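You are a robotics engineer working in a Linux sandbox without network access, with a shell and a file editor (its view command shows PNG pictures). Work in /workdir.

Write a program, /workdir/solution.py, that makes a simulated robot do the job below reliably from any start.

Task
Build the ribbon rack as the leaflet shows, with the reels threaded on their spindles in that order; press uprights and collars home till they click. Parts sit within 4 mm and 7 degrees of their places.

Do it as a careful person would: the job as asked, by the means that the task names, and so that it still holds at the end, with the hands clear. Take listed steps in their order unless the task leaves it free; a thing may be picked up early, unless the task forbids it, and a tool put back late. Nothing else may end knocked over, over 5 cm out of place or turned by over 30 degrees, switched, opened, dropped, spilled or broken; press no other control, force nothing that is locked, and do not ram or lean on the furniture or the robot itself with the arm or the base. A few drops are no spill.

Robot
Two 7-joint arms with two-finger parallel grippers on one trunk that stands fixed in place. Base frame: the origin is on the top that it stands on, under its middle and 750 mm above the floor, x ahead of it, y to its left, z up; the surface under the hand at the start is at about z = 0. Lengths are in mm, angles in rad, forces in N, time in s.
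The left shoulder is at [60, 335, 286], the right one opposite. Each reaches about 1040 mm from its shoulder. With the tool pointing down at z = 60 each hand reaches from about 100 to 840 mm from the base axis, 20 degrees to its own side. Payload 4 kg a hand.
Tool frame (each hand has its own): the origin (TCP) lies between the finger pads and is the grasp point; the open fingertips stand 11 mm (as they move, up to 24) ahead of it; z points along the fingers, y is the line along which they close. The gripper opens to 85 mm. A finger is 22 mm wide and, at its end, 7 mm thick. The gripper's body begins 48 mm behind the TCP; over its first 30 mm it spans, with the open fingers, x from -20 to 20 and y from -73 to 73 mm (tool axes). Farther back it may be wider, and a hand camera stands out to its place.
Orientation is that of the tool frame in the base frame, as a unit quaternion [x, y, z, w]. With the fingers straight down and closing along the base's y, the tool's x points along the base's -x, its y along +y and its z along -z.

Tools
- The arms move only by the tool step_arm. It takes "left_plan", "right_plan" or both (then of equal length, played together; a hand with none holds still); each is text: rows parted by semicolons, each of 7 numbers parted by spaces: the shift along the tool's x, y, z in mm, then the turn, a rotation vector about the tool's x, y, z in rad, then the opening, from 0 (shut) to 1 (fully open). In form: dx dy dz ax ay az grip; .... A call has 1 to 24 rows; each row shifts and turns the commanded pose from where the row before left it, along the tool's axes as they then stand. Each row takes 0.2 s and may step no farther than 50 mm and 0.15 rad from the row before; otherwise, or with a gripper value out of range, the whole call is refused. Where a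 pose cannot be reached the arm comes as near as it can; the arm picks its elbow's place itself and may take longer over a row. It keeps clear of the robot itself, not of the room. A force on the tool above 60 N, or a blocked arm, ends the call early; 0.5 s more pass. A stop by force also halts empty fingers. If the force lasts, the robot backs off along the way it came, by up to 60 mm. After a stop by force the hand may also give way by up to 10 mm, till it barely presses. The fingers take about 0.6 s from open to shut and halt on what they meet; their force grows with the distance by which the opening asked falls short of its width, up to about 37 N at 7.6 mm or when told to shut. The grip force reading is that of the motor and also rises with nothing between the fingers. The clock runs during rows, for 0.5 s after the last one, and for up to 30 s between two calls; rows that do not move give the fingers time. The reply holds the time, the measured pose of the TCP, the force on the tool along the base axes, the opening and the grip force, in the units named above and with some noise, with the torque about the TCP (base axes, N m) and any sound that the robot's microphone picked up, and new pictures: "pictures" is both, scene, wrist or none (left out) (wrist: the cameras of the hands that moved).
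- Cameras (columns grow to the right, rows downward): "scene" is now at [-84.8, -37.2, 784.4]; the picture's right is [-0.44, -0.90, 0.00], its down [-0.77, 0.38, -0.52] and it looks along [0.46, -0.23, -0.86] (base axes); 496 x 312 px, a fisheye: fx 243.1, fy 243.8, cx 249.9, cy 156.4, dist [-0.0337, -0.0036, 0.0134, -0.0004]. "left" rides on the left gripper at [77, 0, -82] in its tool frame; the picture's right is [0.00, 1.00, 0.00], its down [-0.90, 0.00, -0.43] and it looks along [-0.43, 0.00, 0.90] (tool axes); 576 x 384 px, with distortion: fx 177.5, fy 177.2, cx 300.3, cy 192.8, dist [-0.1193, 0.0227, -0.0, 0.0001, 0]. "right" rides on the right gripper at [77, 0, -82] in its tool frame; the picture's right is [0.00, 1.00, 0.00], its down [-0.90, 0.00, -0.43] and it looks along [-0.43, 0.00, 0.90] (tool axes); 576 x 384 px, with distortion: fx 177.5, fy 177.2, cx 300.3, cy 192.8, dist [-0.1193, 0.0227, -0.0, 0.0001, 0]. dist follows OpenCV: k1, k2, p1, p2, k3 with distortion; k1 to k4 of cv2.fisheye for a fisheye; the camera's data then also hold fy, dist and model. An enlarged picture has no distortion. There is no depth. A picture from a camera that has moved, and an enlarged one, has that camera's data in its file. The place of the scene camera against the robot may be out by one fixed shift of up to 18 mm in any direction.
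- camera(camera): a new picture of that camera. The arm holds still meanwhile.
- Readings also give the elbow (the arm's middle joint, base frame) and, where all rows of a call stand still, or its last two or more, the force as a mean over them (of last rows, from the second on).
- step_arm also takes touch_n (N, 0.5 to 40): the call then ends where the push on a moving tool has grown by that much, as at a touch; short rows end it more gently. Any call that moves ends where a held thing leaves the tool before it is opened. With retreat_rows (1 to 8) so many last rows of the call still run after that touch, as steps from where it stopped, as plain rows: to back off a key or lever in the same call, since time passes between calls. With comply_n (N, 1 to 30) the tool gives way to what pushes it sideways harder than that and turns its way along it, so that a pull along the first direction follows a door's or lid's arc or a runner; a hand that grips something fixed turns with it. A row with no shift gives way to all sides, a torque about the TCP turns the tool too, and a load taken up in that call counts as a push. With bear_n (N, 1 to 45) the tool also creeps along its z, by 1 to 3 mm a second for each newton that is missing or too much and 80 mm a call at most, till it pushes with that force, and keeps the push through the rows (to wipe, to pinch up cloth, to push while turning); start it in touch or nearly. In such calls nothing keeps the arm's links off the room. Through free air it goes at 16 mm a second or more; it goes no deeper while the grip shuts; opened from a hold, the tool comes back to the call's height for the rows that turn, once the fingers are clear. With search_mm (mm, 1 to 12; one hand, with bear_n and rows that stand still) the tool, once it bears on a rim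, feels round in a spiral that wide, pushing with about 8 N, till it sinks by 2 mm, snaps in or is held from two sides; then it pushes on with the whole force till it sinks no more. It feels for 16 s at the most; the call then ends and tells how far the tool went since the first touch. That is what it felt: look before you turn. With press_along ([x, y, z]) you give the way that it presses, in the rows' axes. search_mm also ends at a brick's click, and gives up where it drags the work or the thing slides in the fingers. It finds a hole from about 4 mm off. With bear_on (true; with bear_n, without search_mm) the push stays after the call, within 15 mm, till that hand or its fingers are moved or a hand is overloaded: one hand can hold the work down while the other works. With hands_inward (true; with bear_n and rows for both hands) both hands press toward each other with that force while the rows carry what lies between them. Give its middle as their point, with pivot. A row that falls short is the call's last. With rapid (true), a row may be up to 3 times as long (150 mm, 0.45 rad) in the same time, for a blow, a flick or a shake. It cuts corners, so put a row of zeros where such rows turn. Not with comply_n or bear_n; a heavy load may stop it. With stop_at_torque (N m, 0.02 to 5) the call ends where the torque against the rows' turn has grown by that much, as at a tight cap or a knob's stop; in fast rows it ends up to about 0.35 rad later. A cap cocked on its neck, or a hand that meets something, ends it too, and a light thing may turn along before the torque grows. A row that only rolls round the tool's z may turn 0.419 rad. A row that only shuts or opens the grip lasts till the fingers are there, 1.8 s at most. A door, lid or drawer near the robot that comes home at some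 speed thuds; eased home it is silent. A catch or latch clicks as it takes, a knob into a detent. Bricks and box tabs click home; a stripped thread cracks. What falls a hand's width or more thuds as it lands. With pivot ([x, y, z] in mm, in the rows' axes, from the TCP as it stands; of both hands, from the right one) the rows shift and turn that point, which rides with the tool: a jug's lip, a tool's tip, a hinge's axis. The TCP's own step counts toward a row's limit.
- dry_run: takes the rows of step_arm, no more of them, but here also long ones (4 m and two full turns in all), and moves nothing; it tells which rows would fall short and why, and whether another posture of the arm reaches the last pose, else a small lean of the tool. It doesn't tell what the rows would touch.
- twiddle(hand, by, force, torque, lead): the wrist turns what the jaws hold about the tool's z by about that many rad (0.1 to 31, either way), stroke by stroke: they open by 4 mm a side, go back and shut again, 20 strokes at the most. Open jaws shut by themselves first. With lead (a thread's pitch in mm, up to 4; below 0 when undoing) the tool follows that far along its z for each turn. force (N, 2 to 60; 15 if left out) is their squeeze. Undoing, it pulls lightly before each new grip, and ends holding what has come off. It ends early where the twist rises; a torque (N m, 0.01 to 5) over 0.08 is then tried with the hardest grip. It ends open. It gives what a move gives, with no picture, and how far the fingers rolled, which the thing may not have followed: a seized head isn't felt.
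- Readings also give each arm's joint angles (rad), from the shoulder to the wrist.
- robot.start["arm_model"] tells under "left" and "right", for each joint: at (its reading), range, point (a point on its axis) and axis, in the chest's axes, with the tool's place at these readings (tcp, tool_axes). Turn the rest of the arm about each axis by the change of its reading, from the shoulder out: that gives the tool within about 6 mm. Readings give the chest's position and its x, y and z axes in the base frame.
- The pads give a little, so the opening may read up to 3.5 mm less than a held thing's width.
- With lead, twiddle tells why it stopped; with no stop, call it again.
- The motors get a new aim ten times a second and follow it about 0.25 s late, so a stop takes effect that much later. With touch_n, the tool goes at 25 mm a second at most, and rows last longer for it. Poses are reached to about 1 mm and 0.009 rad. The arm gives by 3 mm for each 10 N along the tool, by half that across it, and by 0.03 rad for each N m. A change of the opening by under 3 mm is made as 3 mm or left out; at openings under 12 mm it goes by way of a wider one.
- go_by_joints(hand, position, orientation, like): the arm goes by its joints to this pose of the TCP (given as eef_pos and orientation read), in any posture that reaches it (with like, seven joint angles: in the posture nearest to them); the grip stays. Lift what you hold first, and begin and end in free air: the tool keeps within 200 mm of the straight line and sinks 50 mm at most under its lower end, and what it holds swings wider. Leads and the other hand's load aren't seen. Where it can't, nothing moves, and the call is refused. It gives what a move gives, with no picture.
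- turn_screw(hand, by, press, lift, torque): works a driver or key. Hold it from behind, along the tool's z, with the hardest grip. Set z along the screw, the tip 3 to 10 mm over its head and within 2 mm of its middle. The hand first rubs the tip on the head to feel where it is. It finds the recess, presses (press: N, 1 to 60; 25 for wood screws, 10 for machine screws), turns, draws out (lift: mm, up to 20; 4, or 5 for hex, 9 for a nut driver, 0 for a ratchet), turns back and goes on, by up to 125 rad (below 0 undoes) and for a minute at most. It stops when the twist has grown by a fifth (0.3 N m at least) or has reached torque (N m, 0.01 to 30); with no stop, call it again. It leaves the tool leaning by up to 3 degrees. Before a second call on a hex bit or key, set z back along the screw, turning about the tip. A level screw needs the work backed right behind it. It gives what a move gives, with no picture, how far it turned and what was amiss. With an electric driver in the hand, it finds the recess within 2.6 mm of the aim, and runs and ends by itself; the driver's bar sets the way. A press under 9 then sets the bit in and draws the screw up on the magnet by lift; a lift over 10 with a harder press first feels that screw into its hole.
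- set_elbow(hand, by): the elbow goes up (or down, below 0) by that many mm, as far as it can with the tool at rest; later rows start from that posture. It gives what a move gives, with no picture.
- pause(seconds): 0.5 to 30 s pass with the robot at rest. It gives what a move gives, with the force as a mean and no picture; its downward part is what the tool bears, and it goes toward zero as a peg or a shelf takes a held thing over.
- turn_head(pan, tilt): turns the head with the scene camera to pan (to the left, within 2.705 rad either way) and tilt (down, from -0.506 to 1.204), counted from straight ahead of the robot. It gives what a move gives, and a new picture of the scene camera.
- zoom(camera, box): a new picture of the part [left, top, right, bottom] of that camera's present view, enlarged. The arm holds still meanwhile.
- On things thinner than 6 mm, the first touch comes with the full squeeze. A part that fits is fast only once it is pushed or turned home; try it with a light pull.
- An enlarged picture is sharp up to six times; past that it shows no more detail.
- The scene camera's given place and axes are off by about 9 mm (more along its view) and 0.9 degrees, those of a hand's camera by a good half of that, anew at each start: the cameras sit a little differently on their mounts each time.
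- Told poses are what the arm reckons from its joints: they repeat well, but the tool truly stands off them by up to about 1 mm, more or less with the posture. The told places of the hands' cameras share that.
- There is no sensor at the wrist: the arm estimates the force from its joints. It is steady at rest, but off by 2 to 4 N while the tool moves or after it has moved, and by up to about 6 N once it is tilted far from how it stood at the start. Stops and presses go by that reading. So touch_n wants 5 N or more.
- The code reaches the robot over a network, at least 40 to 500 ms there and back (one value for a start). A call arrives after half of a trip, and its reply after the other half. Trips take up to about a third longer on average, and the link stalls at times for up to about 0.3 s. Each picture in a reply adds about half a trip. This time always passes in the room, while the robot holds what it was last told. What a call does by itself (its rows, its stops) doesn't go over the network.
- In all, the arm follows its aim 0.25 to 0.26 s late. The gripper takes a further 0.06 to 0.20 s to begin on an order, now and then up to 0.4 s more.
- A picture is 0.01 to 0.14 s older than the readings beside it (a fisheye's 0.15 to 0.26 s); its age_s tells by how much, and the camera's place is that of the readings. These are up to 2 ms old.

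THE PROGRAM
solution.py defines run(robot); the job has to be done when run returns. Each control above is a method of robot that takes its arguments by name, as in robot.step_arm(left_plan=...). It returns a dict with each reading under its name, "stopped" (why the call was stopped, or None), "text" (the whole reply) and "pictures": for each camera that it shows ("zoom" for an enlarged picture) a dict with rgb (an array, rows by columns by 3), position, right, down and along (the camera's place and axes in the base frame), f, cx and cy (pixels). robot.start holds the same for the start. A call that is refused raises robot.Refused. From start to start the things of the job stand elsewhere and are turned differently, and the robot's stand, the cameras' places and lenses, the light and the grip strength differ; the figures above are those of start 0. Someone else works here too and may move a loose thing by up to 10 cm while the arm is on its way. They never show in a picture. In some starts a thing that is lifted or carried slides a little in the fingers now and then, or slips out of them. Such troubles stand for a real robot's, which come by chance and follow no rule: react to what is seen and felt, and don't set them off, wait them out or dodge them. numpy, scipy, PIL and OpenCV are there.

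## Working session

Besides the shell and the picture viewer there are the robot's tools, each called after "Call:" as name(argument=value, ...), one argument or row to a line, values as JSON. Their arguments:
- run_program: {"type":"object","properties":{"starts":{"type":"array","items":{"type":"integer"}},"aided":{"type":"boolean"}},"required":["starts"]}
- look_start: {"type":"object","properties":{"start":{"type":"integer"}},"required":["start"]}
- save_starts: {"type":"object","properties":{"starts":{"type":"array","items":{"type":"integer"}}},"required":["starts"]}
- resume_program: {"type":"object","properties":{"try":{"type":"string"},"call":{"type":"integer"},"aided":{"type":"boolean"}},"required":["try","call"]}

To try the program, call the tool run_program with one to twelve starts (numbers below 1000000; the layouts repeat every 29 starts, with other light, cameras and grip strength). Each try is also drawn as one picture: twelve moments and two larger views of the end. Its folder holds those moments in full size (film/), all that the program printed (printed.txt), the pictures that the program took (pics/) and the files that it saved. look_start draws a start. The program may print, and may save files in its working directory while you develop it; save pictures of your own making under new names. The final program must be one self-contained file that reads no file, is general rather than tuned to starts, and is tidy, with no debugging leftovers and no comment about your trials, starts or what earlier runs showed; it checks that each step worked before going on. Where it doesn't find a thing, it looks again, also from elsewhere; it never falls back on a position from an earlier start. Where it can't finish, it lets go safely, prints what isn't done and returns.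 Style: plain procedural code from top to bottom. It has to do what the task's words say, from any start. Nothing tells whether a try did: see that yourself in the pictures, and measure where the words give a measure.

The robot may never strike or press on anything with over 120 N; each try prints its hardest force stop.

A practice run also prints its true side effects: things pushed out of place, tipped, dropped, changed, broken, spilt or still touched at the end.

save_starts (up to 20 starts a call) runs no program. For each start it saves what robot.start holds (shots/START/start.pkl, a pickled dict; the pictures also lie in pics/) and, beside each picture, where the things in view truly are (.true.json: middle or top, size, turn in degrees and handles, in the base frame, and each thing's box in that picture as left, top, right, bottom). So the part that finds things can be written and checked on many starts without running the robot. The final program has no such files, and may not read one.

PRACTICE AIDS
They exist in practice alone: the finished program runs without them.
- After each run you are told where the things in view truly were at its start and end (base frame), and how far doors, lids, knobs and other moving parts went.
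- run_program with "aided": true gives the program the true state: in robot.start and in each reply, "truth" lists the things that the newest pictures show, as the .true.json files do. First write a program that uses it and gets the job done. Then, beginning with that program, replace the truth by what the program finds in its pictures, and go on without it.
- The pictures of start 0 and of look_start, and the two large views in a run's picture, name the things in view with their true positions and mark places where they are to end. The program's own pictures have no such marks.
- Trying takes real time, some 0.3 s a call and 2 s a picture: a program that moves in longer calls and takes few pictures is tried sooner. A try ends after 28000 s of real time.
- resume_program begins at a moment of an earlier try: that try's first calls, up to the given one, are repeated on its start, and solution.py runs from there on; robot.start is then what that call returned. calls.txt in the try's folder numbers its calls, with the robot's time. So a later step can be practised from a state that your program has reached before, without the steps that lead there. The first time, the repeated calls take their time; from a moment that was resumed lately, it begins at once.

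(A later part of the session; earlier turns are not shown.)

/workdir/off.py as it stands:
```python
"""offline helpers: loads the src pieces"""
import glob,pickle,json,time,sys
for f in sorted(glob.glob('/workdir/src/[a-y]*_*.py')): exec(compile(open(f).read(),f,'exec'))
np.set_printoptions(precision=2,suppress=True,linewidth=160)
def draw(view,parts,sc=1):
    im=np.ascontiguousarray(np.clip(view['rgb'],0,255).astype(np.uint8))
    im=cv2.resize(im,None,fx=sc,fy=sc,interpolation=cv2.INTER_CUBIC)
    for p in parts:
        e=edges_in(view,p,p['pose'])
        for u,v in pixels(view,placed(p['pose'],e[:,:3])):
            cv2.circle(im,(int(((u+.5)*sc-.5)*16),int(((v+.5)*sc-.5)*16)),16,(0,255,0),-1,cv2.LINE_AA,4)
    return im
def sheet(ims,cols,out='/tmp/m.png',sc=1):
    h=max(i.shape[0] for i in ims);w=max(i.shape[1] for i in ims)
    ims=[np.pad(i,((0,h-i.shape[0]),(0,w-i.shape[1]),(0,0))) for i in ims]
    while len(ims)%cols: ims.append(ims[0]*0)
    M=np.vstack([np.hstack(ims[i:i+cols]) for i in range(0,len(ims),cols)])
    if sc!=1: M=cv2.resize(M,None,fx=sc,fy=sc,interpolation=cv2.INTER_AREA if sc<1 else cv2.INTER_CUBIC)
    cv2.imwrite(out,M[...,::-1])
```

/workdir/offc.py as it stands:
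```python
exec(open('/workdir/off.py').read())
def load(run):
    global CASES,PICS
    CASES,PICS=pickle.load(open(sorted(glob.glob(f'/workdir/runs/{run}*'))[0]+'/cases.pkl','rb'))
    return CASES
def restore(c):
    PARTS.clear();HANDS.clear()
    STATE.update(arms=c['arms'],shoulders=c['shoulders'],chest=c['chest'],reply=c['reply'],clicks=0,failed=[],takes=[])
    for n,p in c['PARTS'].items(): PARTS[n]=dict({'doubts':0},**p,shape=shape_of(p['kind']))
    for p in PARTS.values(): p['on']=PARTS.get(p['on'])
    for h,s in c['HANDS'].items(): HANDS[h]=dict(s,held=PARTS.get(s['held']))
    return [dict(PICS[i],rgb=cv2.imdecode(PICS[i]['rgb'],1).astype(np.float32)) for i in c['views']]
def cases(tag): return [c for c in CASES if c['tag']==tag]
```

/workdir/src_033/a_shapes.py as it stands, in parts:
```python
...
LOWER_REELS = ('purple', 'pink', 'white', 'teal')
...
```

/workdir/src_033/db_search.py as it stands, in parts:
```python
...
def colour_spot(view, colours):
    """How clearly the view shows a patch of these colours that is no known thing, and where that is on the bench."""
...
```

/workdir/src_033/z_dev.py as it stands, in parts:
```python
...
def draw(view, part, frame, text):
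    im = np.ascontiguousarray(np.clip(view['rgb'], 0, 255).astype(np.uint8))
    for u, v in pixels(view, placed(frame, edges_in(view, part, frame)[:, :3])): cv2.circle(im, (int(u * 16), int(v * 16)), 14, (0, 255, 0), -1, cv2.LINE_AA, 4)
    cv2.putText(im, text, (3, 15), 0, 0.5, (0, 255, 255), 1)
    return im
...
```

View /workdir/runs/033_start12/film.png

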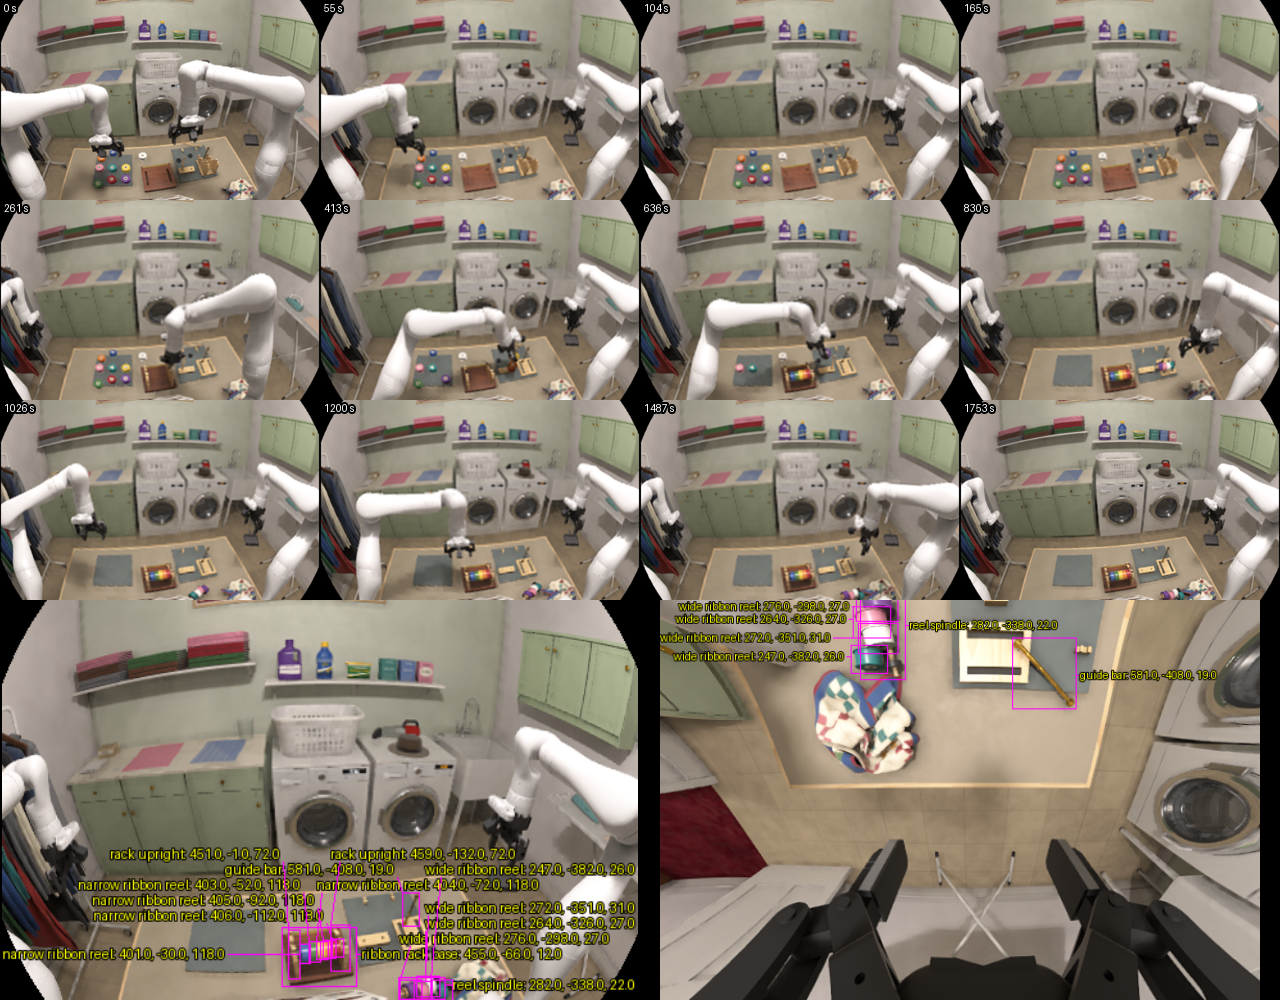

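```bash
cd /workdir; cat > t45.py <<'E'
exec(open('offc.py').read())
load('033_start12'); ims=[]
for k in (136,146,154):
    for v in restore(CASES[k])[:2]: ims.append(draw(v,[]))
for k in (137,156):
    vs=restore(CASES[k]); v=max(vs,key=lambda v: colour_spot(v,LOWER_REELS)[0]); ims.append(draw(v,[]))
cs=cases('round')
for c in (cs[-3],cs[-1]):
    vs=restore(c); v=max(vs,key=lambda v: colour_spot(v,LOWER_REELS)[0]); ims.append(draw(v,[]))
sheet(ims,3,sc=0.85)
E
python3 t45.py; grep -h "heard" runs/033_start12/log.txt | tail -5 | sed 's/ q\[[^]]*\]//; s/ e\[[^]]*\]//' | cut -c1-200;  for f in runs/03[23]*/log.txt; do grep -A12 "grip case.*roll" $f | grep -o " w5[0-5]\.[0-9]" | tr -d '\n'; echo " $f"; done
```

```text
  119 step_arm right 3r  t219.4 p[434.4, -1.9, 94.9] F[0.1, -4.1, 15.6] w12.0 heard: snap
  155 step_arm right 3r  t270.9 p[472.2, -131.0, 105.9] F[-3.3, -5.5, 28.9] w0.0 heard: snap
  303 step_arm right 3r  t537.9 p[480.3, -275.6, 166.2] F[2.8, -1.9, 14.3] w12.3 heard: snap
  453 step_arm right 3r  t803.7 p[482.3, -274.1, 166.2] F[1.9, -0.8, 21.7] w11.5 heard: snap
 w53.2 w53.2 w53.2 w54.0 runs/032_start116/log.txt
 w52.0 w52.0 w52.0 w52.0 w53.6 w53.6 w53.6 w53.6 runs/032_start124/log.txt
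 w53.7 w53.7 w53.7 w53.7 w53.7 w53.7 w53.7 w53.7 runs/032_start128/log.txt
 w52.4 w52.4 w52.0 w52.0 w54.0 w54.0 runs/032_start43/log.txt
 w52.7 w52.7 w52.7 w52.7 w52.5 runs/033_start0/log.txt
 w53.2 w53.2 w53.2 w53.2 w54.0 w52.4 w50.4 w50.4 runs/033_start12/log.txt
 w52.0 w52.0 w52.0 w52.0 w53.6 w53.6 w54.0 w54.0 w54.0 w54.0 runs/033_start13/log.txt
 w52.9 w52.9 w52.9 w52.9 w53.2 runs/033_start14/log.txt
 w53.6 w53.6 w53.6 w53.6 w52.7 w52.7 runs/033_start2/log.txt
 w53.2 w53.2 w53.2 w53.2 w53.6 w53.6 runs/033_start21/log.txt
 w53.8 w53.8 w53.8 w53.8 w53.8 runs/033_start45/log.txt
 w52.4 w52.4 w52.4 w52.4 w54.3 w54.3 runs/033_start5/log.txt
 w53.5 w53.5 w53.5 w53.5 w54.4 w54.4 w54.4 w54.4 runs/033_start53/log.txt
 w53.8 w53.8 w53.8 w53.8 w52.8 w52.8 w52.8 w52.8 runs/033_start7/log.txt
 w53.2 w53.2 w53.2 w53.2 w54.0 w54.0 w54.0 w54.0 runs/033_start8/log.txt
 w53.6 w53.6 w53.6 w53.6 w53.6 w52.8 w52.8 w52.8 runs/033_start9/log.txt
```

View /tmp/m.png

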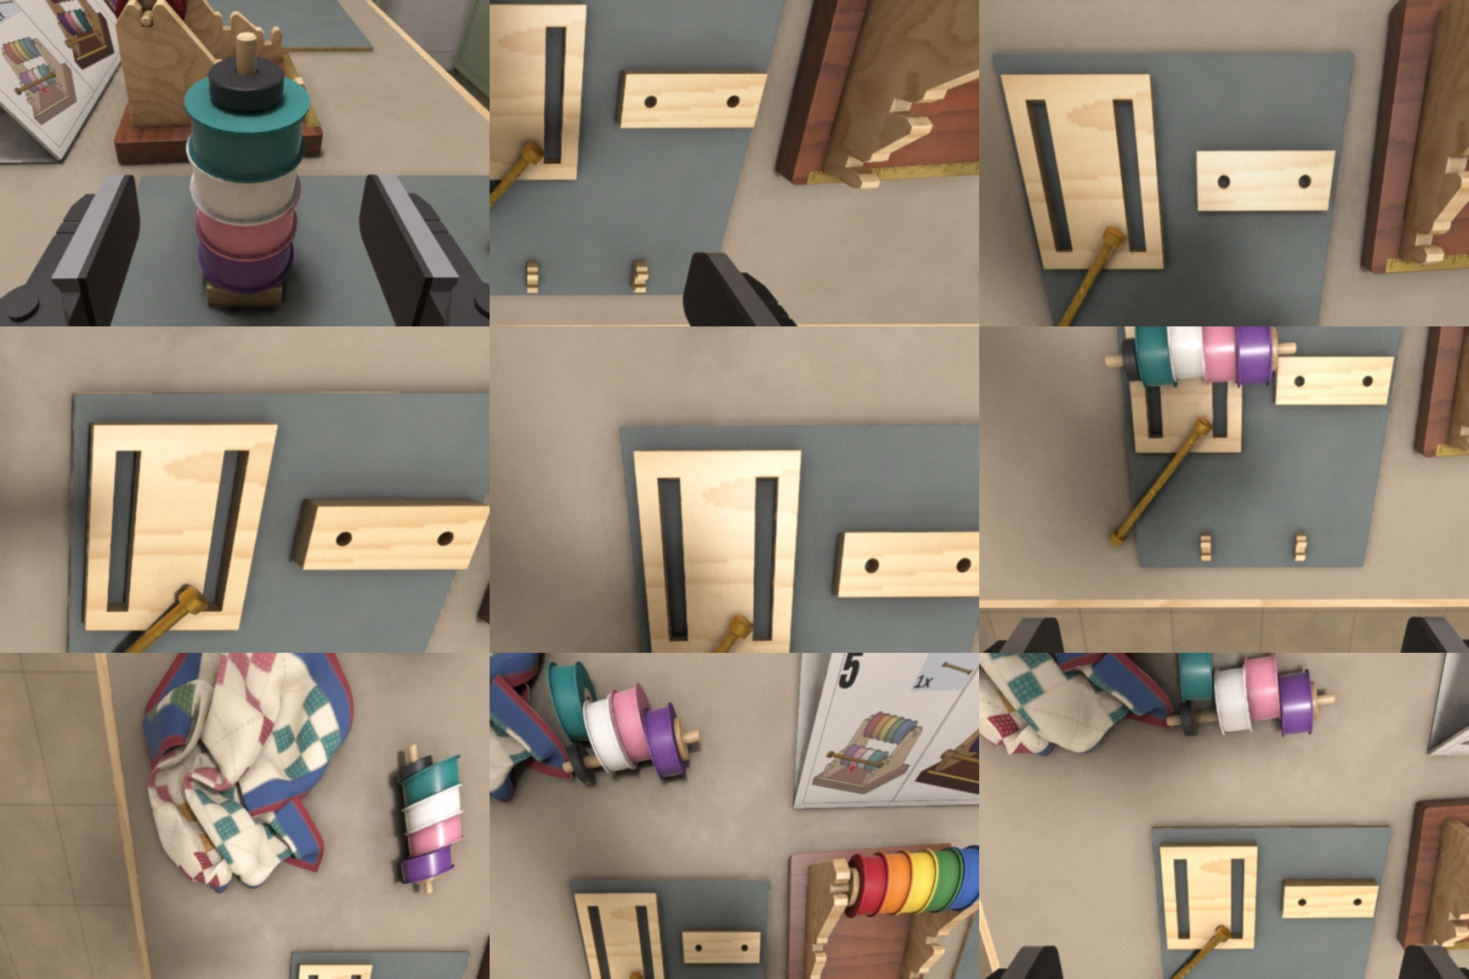

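```bash
cd /workdir; ls; wc -l src/*.py; cat src/mk.py 2>/dev/null || cat mk.py
```

```text
dev.py
dev0.py
devdrop.py
devopen.py
devup.py
ed.py
ex.py
fk.py
ins.py
kin.py
lg.sh
lib0.py
m1.py
m2.py
meas.py
meas2.py
mk.py
mont.py
off.py
offc.py
pics
runs
sh.py
sh2.py
shots
showshots.py
sim.py
solution.py
src
src_020
src_022
src_024
src_025
src_026
src_027
src_028
src_030
src_031
src_032a
src_033
start0
t1.py
t10.py
t11.py
t12.py
t13.py
t14.py
t15.py
t16.py
t17.py
t18.py
t19.py
t2.py
t20.py
t21.py
t22.py
t23.py
t24.py
t25.py
t26.py
t27.py
t28.py
t29.py
t3.py
t30.py
t31.py
t32.py
t33.py
t34.py
t35.py
t36.py
t37.py
t38.py
t39.py
t4.py
t40.py
t41.py
t42.py
t43.py
t44.py
t45.py
t5.py
t6.py
t7.py
t8.py
t9.py
tab.py
   436 src/a_shapes.py
   238 src/b_motion.py
   323 src/c_vision.py
   130 src/d_look.py
   127 src/da_survey.py
   324 src/db_search.py
   170 src/e_handle.py
   439 src/f_steps.py
   130 src/g_main.py
   105 src/z_dev.py
  2422 total
import sys,glob
# mk.py devfile | final
fs=sorted(glob.glob('src/[a-z]*_*.py'))
if sys.argv[1]=='final': s='\n\n'.join(open(f).read() for f in fs[:-1])
else: s='\n\n'.join(open(f).read() for f in fs)+'\n'+open(sys.argv[1]).read()
open('solution.py','w').write(s); compile(s,'s','exec'); print(len(s.splitlines()),'lines',[f[4:] for f in fs])
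```

```bash
cd /workdir; cat src/a_shapes.py
```

```text
"""Builds the ribbon rack of the leaflet.

Every part has a model (convex pieces and edges). The hand cameras find the parts, the models are fitted
to the pictures, and grips and paths are chosen so that hand and arm keep clear of all that is known.
Lengths are in mm. Poses are 4 x 4 matrices in the base frame. Round parts have their axis along z.
"""
from contextlib import contextmanager, suppress
from functools import lru_cache
from itertools import product

import cv2
import numpy as np
from scipy.ndimage import maximum_filter
from scipy.optimize import least_squares, linprog
from scipy.spatial import ConvexHull
from scipy.spatial.transform import Rotation

# The leaflet. Rack axes: x to the right as seen from the brass rule, y to the back, z up.
UPPER_REELS = ('red', 'orange', 'yellow', 'green', 'blue')      # from the flange on, which lies to the left
LOWER_REELS = ('purple', 'pink', 'white', 'teal')
ROLLS = {'upper roll': UPPER_REELS, 'lower roll': LOWER_REELS}  # spindles with their reels and collars
OPEN_ROLLS = {f'spindle with reels up to {reels[i]}': reels[:i + 1] for reels in ROLLS.values() for i in range(len(reels))}
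THREADED = {**ROLLS, **OPEN_ROLLS}
COLOURS = {'red': (358, 0.63, 0.7), 'orange': (26, 0.72, 0.8), 'yellow': (48, 0.63, 0.88), 'green': (106, 0.39, 0.55),
           'blue': (220, 0.5, 0.62), 'purple': (283, 0.4, 0.6), 'pink': (350, 0.31, 0.88), 'white': (40, 0.06, 0.9),
           'teal': (173, 0.48, 0.56), 'collar': (35, 0.1, 0.3), 'spindle': (35, 0.42, 0.78), 'bar': (40, 0.68, 0.56)}
BASE_TOP, SLOT_X, SLOT_Y, RULE_WIDTH = 24.0, 65.8, 3.15, 11.4
UPPER_NOTCH, LOWER_NOTCH, BAR_NOTCH = (51.0, 94.8), (-11.7, 44.8), (-58.5, 25.8)    # (y, z) of the axes
FLANGE_LOW, FLANGE_HIGH, SHOULDER, SPINDLE_TIP = 16.0, 21.0, 123.3, 149.0           # along the spindle

# The parts tray: two slots with the uprights, a stand with a hole for each spindle, and a cradle for the bar.
MAT_TOP, HOLDER_TOP, STAND_TOP = 8.0, 21.0, 25.0
HOLDER_SLOTS = ((-35.0, 57.0), (-95.0, 57.0))
STAND_HOLES = ((35.0, 60.0), (95.0, 60.0))
CRADLE = (0.0, -110.0, 24.0)

UPRIGHT_OUTLINE = (
    (-75, 0), (-75, 34.3), (-71.8, 39.2), (-66.3, 39.2), (-63.2, 34.3), (-63.2, 21.8), (-53.8, 21.8),
    (-53.8, 34.3), (-50.3, 39.2), (-45.3, 39.2), (-24.6, 58), (-19.4, 58), (-16.3, 53), (-16.3, 40.8),
    (-7.1, 40.8), (-7.1, 53), (-3.7, 58), (1.3, 58), (38.2, 108), (43.1, 108), (46.3, 103), (46.3, 90.8),
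    (55.6, 90.8), (55.6, 103), (58.9, 108), (63.9, 108), (75, 93.4), (75, 0), (53.1, 0), (53.1, -12),
    (-46.9, -12), (-46.9, 0))

WORK_AREA = np.array(((20.0, -680.0), (820.0, 680.0)))
SPARE_OPENING, TIGHT_OPENING, LIFT, HIGH = 12.0, 5.0, 30.0, 345.0
GOOD_FIT = 0.65     # the share of a part's edges that a picture has to bear out

X, Y, Z = np.eye(3)
STATE = {}      # the robot, its last reply and its arm model
HANDS = {}      # for each hand: commanded pose, opening, held part, camera correction
PARTS = {}      # for each part found: name, shape, pose, and the part that it sits in
LOST = {}       # the parts that have to be looked for


class Trouble(Exception):
    """A step did not work out."""


class NoWay(Trouble):
    """No grip gets a part to its place from where it lies."""


class CameApart(Exception):
    """A roll has lost its collar in a fall."""


# ---------------------------------------------------------------- poses

def turn(vector):
    return cv2.Rodrigues(np.array(vector, float))[0]


def turn_of(matrix):
    return Rotation.from_matrix(matrix).as_rotvec()


def pose(place=(0, 0, 0), axes=None):
    result = np.eye(4)
    result[:3, 3] = place
    if axes is not None:
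        result[:3, :3] = axes
    return result


def spun(axis, degrees):
    return pose(axes=turn(np.radians(degrees) * np.asarray(axis)))


def inverse(frame):
    return pose(-frame[:3, 3] @ frame[:3, :3], frame[:3, :3].T)


def placed(frame, points):
    return np.asarray(points, float) @ frame[:3, :3].T + frame[:3, 3]


def shifted(frame, by):
    return pose(by) @ frame


def unit(vector):
    return vector / (np.linalg.norm(vector, axis=-1, keepdims=True) + 1e-12)


def angle_between(a, b):
    return np.degrees(np.arccos(np.clip(unit(a) @ unit(b), -1, 1)))


def pointed(frame, axis):
    """The frame, turned the shortest way till its z lies along axis."""
    about = np.cross(frame[:3, 2], unit(axis))
    angle = np.arctan2(np.linalg.norm(about), frame[:3, 2] @ unit(axis))
    return pose(frame[:3, 3], turn(angle * unit(about + 1e-9 * frame[:3, 0])) @ frame[:3, :3])


def gap(a, b):
    """Distance and angle (degrees) between two poses."""
    return np.linalg.norm(a[:3, 3] - b[:3, 3]), np.degrees(np.linalg.norm(turn_of(a[:3, :3].T @ b[:3, :3])))


def yaw_of(frame):
    return np.degrees(np.arctan2(frame[1, 0], frame[0, 0]))


def downward(yaw, pitch=0):
    """Fingers down; at yaw 0 the camera is on the robot's side, and pitch swings the fingers towards it."""
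    return spun(Z, yaw) @ spun(Y, 180 + pitch)


# ---------------------------------------------------------------- shapes

def block(x0, x1, y0, y1, z0, z1):
    return np.array([(x, y, z) for x in (x0, x1) for y in (y0, y1) for z in (z0, z1)], float)


def slab(outline, half):
    return np.array([(x, y, z) for x in (-half, half) for y, z in outline], float)


def ring(radius, z, count, middle=(0, 0)):
    """Edge samples of a circle: rows of place and direction."""
    t = np.arange(count) * 2 * np.pi / count
    return np.c_[middle[0] + radius * np.cos(t), middle[1] + radius * np.sin(t), z + 0 * t, -np.sin(t), np.cos(t), 0 * t]


def drum(radius, z0, z1):
    return np.vstack([ring(radius, z, 16)[:, :3] for z in (z0, z1)])


def line(a, b, spacing=5.0, margin=1.5):
    """Edge samples of a straight edge."""
    a, b = np.array(a, float), np.array(b, float)
    length = np.linalg.norm(b - a)
    count = max(1, round((length - 2 * margin) / spacing))
    along = margin + (np.arange(count) + 0.5) * (length - 2 * margin) / count
    return np.c_[a + along[:, None] * unit(b - a), np.tile(unit(b - a), (count, 1))]


def rectangle(x0, x1, y0, y1, z, spacing=5.0, margin=1.5):
    corners = ((x0, y0, z), (x1, y0, z), (x1, y1, z), (x0, y1, z))
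    return np.vstack([line(corners[i - 1], corners[i], spacing, margin) for i in range(4)])


def skin_of(corners, spacing):
    """Points spread over the surface of a convex piece."""
    points = []
    for a, b, c in corners[ConvexHull(corners).simplices]:
        n = int(max(np.linalg.norm(b - a), np.linalg.norm(c - a), np.linalg.norm(c - b)) / spacing * 1.5) + 1
        points += [a + (b - a) * i / n + (c - a) * j / n for i in range(n + 1) for j in range(n + 1 - i)]
    points = np.vstack([corners, points])
    return points[np.unique(np.round(points / spacing), axis=0, return_index=True)[1]]


def make_shape(pieces, edges=(), rods=(), spacing=5.0):
    """A shape: convex pieces as planes, points on its skin, sharp edges, and rods (radius, z0, z1) with outlines."""
    faces = [np.unique(np.round(ConvexHull(piece).equations, 5), axis=0) for piece in pieces]
    most = max(len(f) for f in faces)
    corners = np.vstack(pieces)
    return {'planes': np.array([np.vstack([f, np.repeat(f[:1], most - len(f), 0)]) for f in faces]),
            'skin': np.vstack([skin_of(piece, spacing) for piece in pieces]) if spacing else corners,
            'edges': np.vstack([np.zeros((0, 6)), *edges]), 'rods': rods, 'pieces': pieces,
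            'low': corners.min(0), 'high': corners.max(0)}


def turned_shape(rods, rings):
    return make_shape([drum(*rod) for rod in rods], [ring(*r) for r in rings], [rod for rod in rods if rod[0] < 20])


def united(shape, others):
    """The shape, grown by others: pairs of a shape and its pose in the first one's axes."""
    pieces = [placed(frame, piece) for other, frame in others for piece in other['pieces']]
    edges = [np.c_[placed(frame, other['edges'][:, :3]), other['edges'][:, 3:] @ frame[:3, :3].T] for other, frame in others]
    return make_shape(shape['pieces'] + pieces, [shape['edges'], *edges], shape['rods'], 6)


def reel_width(colour):
    return 20.0 if colour in UPPER_REELS else 25.0


def reel_seat(colour):
    """Where a reel belongs along its spindle."""
    reels = UPPER_REELS if colour in UPPER_REELS else LOWER_REELS
    return pose((0, 0, FLANGE_HIGH + (reels.index(colour) + 0.5) * reel_width(colour)))


def upright_seats():
    return [pose((x, 0, BASE_TOP)) for x in (-SLOT_X, SLOT_X)]


def stand_seats():
    return [pose((*hole, STAND_TOP - FLANGE_LOW)) for hole in STAND_HOLES]


def notch_seat(notch, middle):
    """Where a rod belongs in the rack: its axis points to the right, and this far along it is the rack's middle."""
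    return pose((-middle, notch[0], BASE_TOP + notch[1])) @ spun(Y, 90)


@lru_cache(maxsize=None)
def shape_of(kind):
    if kind == 'base':
        slots = [rectangle(x - 6.6, x + 6.6, SLOT_Y - 50.5, SLOT_Y + 50.5, BASE_TOP, 4) for x in (-SLOT_X, SLOT_X)]
        rule = line(*[(x, RULE_WIDTH - 88.2, BASE_TOP + 0.3) for x in (-80, 80)], 6)
        return make_shape([block(-92, 92, -88.2, 88.2, 0, BASE_TOP)],
                          [rectangle(-91.9, 91.9, -88.2, 88.2, BASE_TOP, 6, 8), *slots, rule], spacing=0)
    if kind == 'upright':
        o = UPRIGHT_OUTLINE
        pieces = [o[0:5] + ((-63.2, 0),), ((-63.2, 0), o[5], o[6], (-53.8, 0)),
                  ((-53.8, 0), *o[7:10], (-45.3, 0)), ((-45.3, 0), *o[9:13], (-16.3, 0)),
                  ((-16.3, 0), o[13], o[14], (-7.1, 0)), ((-7.1, 0), *o[15:18], (1.3, 0)),
                  ((1.3, 0), *o[17:21], (46.3, 0)), ((46.3, 0), o[21], o[22], (55.6, 0)),
                  ((55.6, 0), *o[23:28]), o[28:]]
        edges = [line((x, *o[i - 1]), (x, *o[i]), 5, 1) for x in (-6, 6) for i in range(len(o))]
        edges += [line((-6, *corner), (6, *corner), 2.5, 1) for corner in o[:28]]
        return make_shape([slab(piece, 6) for piece in pieces], edges, spacing=6)
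    if kind == 'tray':
        cradles = [piece for x in (-50, 50) for piece in (block(x - 5, x + 5, -125, -95, 0, 20),
                                                          block(x - 5, x + 5, -120, -114.5, 0, 29),
                                                          block(x - 5, x + 5, -105.5, -100, 0, 29))]
        return make_shape([block(-125, 125, -140, 140, 0, MAT_TOP), block(15, 115, 40, 80, 0, STAND_TOP),
                           block(-117, -13, -5, 125, 0, HOLDER_TOP), *cradles],
                          [rectangle(-125, 125, -140, 140, MAT_TOP, 10), rectangle(15, 115, 40, 80, STAND_TOP, 4),
                           *[ring(4.3, STAND_TOP, 14, hole) for hole in STAND_HOLES]], spacing=0)
    if kind == 'mat':
        return make_shape([block(-125, 125, -125, 125, 0, MAT_TOP)], [rectangle(-125, 125, -125, 125, MAT_TOP, 8)], spacing=0)
    if kind == 'leaflet':
        sides = [line((x, 0, 2), (x, 148, 262), 10) for x in (-211, 211)]
        return make_shape([slab(((-1, 0), (148, 262), (156, 262), (186, 0)), 211)],
                          [line((-211, 0, 2), (211, 0, 2), 10), *sides], spacing=0)
    if kind == 'spindle':
        return turned_shape(((4, 0, FLANGE_LOW), (16, FLANGE_LOW, FLANGE_HIGH), (5, FLANGE_HIGH, SHOULDER),
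                             (4, SHOULDER, SPINDLE_TIP)),
                            ((3.5, 0, 14), (15.4, FLANGE_LOW, 32), (15.4, FLANGE_HIGH, 32), (4.9, SHOULDER - 0.3, 14),
                             (4, SPINDLE_TIP - 0.7, 22), (3.3, SPINDLE_TIP, 16)))
    if kind == 'bar':
        return turned_shape(((7.6, -84, -75), (4, -75, 75), (7.6, 75, 84)),
                            [(7.3, z, 20) for z in (-84, -75, 75, 84)])
    if kind == 'collar':
        return turned_shape(((15.85, -5, 5),), [(r, z, n) for z in (-5, 5) for r, n in ((15.8, 36), (4.9, 16))])
    if kind == 'rack':
        return united(shape_of('base'), [(shape_of('upright'), seat) for seat in upright_seats()])
    if kind in ROLLS:
        joints = np.linspace(FLANGE_HIGH + 2, SHOULDER - 0.3, len(ROLLS[kind]) + 1)
        return turned_shape(((4, 0, FLANGE_LOW), (16, FLANGE_LOW, FLANGE_HIGH), (27.2, joints[0], joints[-1]),
                             (15.85, SHOULDER, SHOULDER + 10), (4, SHOULDER + 10, SPINDLE_TIP)),
                            ((3.5, 0, 14), (15.4, FLANGE_LOW, 32), (15.4, FLANGE_HIGH, 32), *[(27, z, 40) for z in joints],
                             (15.8, SHOULDER, 36), (15.8, SHOULDER + 10, 36), (4, SPINDLE_TIP - 0.7, 18)))
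    if kind in OPEN_ROLLS:
        bare, reels = shape_of('spindle'), OPEN_ROLLS[kind]
        joints = FLANGE_HIGH + 1 + np.arange(len(reels) + 1) * reel_width(reels[0])
        return make_shape([*bare['pieces'], drum(27.2, joints[0], joints[-1])],
                          [bare['edges'], *[ring(27, z, 40) for z in joints]], bare['rods'])
    half = reel_width(kind) / 2
    rings = [(r, z, n) for z in (-half, half) for r, n in ((27, 48), (11, 24), (5.9, 16))]
    return turned_shape(((27.2, -half, half),), rings)


def fingertip(opening):
    """How far the fingertips stand ahead of the TCP."""
    return np.sqrt(57.5 ** 2 - (opening / 2 - 5.7) ** 2) - 33.5


@lru_cache(maxsize=None)
def hand_shape(opening):
    tip, half = fingertip(opening), opening / 2
    swing = np.arcsin(37 / 57.5) - np.arcsin((half - 5.7) / 57.5) - 0.12
    crank_y, crank_z = 30.6 + 31.7 * np.cos(swing), 31.7 * np.sin(swing) - 89
    pieces = []
    for side in ((1, 1, 1), (1, -1, 1)):
        pieces += [block(-11, 11, half, half + 7.5, tip - 38, tip) * side,
                   slab(((half + 7, tip - 6), (half + 12, tip - 6), (half + 14.5, tip - 13), (half + 14.5, tip - 40),
                         (half + 7, tip - 40)), 10) * side,
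                   slab(((half + 1, tip - 38), (half + 14.5, tip - 38), (half + 29, tip - 45), (half + 33, tip - 51),
                         (crank_y + 7, crank_z), (crank_y + 2, crank_z - 7), (30, -98), (7, -86)), 19.5) * side]
    camera = np.array([(x, y, z) for y in (-14, 14) for x, z in ((64, -91), (85, -81), (99, -110), (76, -121))], float)
    pieces += [block(-20, 20, -24, 24, -98, -48), drum(38, -200, -96), camera, block(30, 72, -8, 8, -130, -105),
               block(30, 79, -47, 47, -182, -129), block(-55, -30, -14, 14, -127, -81)]
    return make_shape(pieces, spacing=6)


# ---------------------------------------------------------------- parts

def new_part(name, kind, frame, on=None):
    """A part at this pose, maybe seated in another. Its seats are where it is looked for first, should it get lost."""
    return {'name': name, 'kind': kind, 'shape': shape_of(kind), 'pose': frame, 'on': on, 'doubts': 0,
            'seats': seats_at(frame, on)}


def seats_at(frame, on):
    return [] if on is None else [(on, inverse(on['pose']) @ frame)]


def add_part(name, kind, frame, on=None):
    PARTS[name] = new_part(name, kind, frame, on)
    return PARTS[name]


def release(part, on):
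    part.pop('hand', None)
    part.pop('in_hand', None)
    part['on'] = on


def lose(part):
    LOST[part['name']] = PARTS.pop(part['name'], part)
    part['last_seen'] = centre_of(part)
    release(part, None)
    for reel in unpack(part):
        lose(reel)


def pack(spindle, colours):
    """Lets a lying spindle count as one part with those of its reels that it passes through."""
    for reel in [PARTS[colour] for colour in colours if colour in PARTS and spindle['name'] in PARTS and can_roll(spindle)]:
        if distance_to(spindle, [centre_of(reel)]) < 2:
            del PARTS[reel['name']]
            spindle.update(kind=f"spindle with reels up to {reel['name']}",
                           shape=united(spindle['shape'], [(reel['shape'], inverse(spindle['pose']) @ reel['pose'])]))


def unpack(part):
    """Lets the loose reels on a spindle count as parts of their own again. Returns them."""
    reels = [add_part(colour, colour, part['pose'] @ reel_seat(colour), part) for colour in OPEN_ROLLS.get(part['kind'], ())]
    if reels:
        part.update(kind='spindle', shape=shape_of('spindle'))
    return reels


def find(part, frame, on):
    PARTS[part['name']] = LOST.pop(part['name'])
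    part.update(pose=frame, on=on, doubts=0)


def move_part(part, frame):
    """Gives the part a new pose, and takes along what sits in it."""
    for other in PARTS.values():
        if other['on'] is part:
            move_part(other, frame @ inverse(part['pose']) @ other['pose'])
    part['pose'] = frame


def middle_of(shape):
    return (shape['low'] + shape['high']) / 2


def is_small(part):
    return part['kind'] not in ('base', 'rack', 'tray', 'mat', 'leaflet')


def is_disc(part):
    return part['kind'] in ('collar', *UPPER_REELS, *LOWER_REELS)


def centre_of(part):
    return placed(part['pose'], middle_of(part['shape']))


def can_roll(part):
    return part['kind'] != 'upright' and abs(part['pose'][2, 2]) < 0.7


def is_flat(part):
    """Whether this is an upright that lies on its face or has been taken up so, by its edges."""
    if part['kind'] != 'upright':
        return False
    return abs(part['in_hand'][1, 0]) < 0.7 if 'in_hand' in part else abs(part['pose'][2, 0]) > 0.7


def grip_width(part):
    if part['kind'] in OPEN_ROLLS:
        return 8.0
    return {'upright': 70.0 if is_flat(part) else 12.0, 'spindle': 10.0, 'bar': 8.0, 'collar': 31.5}.get(part['kind'], 54.0)


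def squeeze_for(part):
    """The opening to ask for in holding the part. A roll is held gently, and so that no finger can get between its reels."""
    return grip_width(part) - 4.5 if part['kind'] in ROLLS else 0.0


def distances_to(part, points, reach=5.0):
    """The distance from each point to the part, as far as reach; below zero inside it."""
    shape, planes = part['shape'], part['shape']['planes']
    local = placed(inverse(part['pose']), points)
    close = ((local > shape['low'] - reach) & (local < shape['high'] + reach)).all(1)
    distances = np.full(len(local), float(reach))
    distances[close] = (planes[..., :3] @ local[close].T + planes[..., 3:]).max(1).min(0)
    return distances


def distance_to(part, points, reach=25.0):
    return distances_to(part, points, reach).min(initial=reach)


def ground_under(points):
    """The height of the top that lies under each point: table, mat, tray or base."""
    heights = np.zeros(len(points))
    for part in PARTS.values():
        if not is_small(part) and part['kind'] != 'leaflet':
            local = placed(inverse(part['pose']), points)[:, :2]
            for piece in part['shape']['pieces']:
                over = ((local > piece.min(0)[:2]) & (local < piece.max(0)[:2])).all(1)
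                heights[over] = np.maximum(heights[over], piece[:, 2].max())
    return heights


def hidden_by(shape, frame, points, eye, grow):
    """Which of the points the shape, grown by so much, hides from the eye."""
    planes, local = shape['planes'], inverse(frame)
    near = planes[..., :3] @ placed(local, points).T + planes[..., 3:] - grow
    far = planes[..., :3] @ placed(local, eye)[:, None] + planes[..., 3:] - grow
    cross = near / np.where(np.abs(near - far) < 1e-9, 1e-9, near - far)
    enter = np.where(near > 0, np.where(far > 0, 2, cross), 0).max(1)
    leave = np.where((far > 0) & (near <= 0), cross, 1).min(1)
    return (enter < leave).any(0)
```

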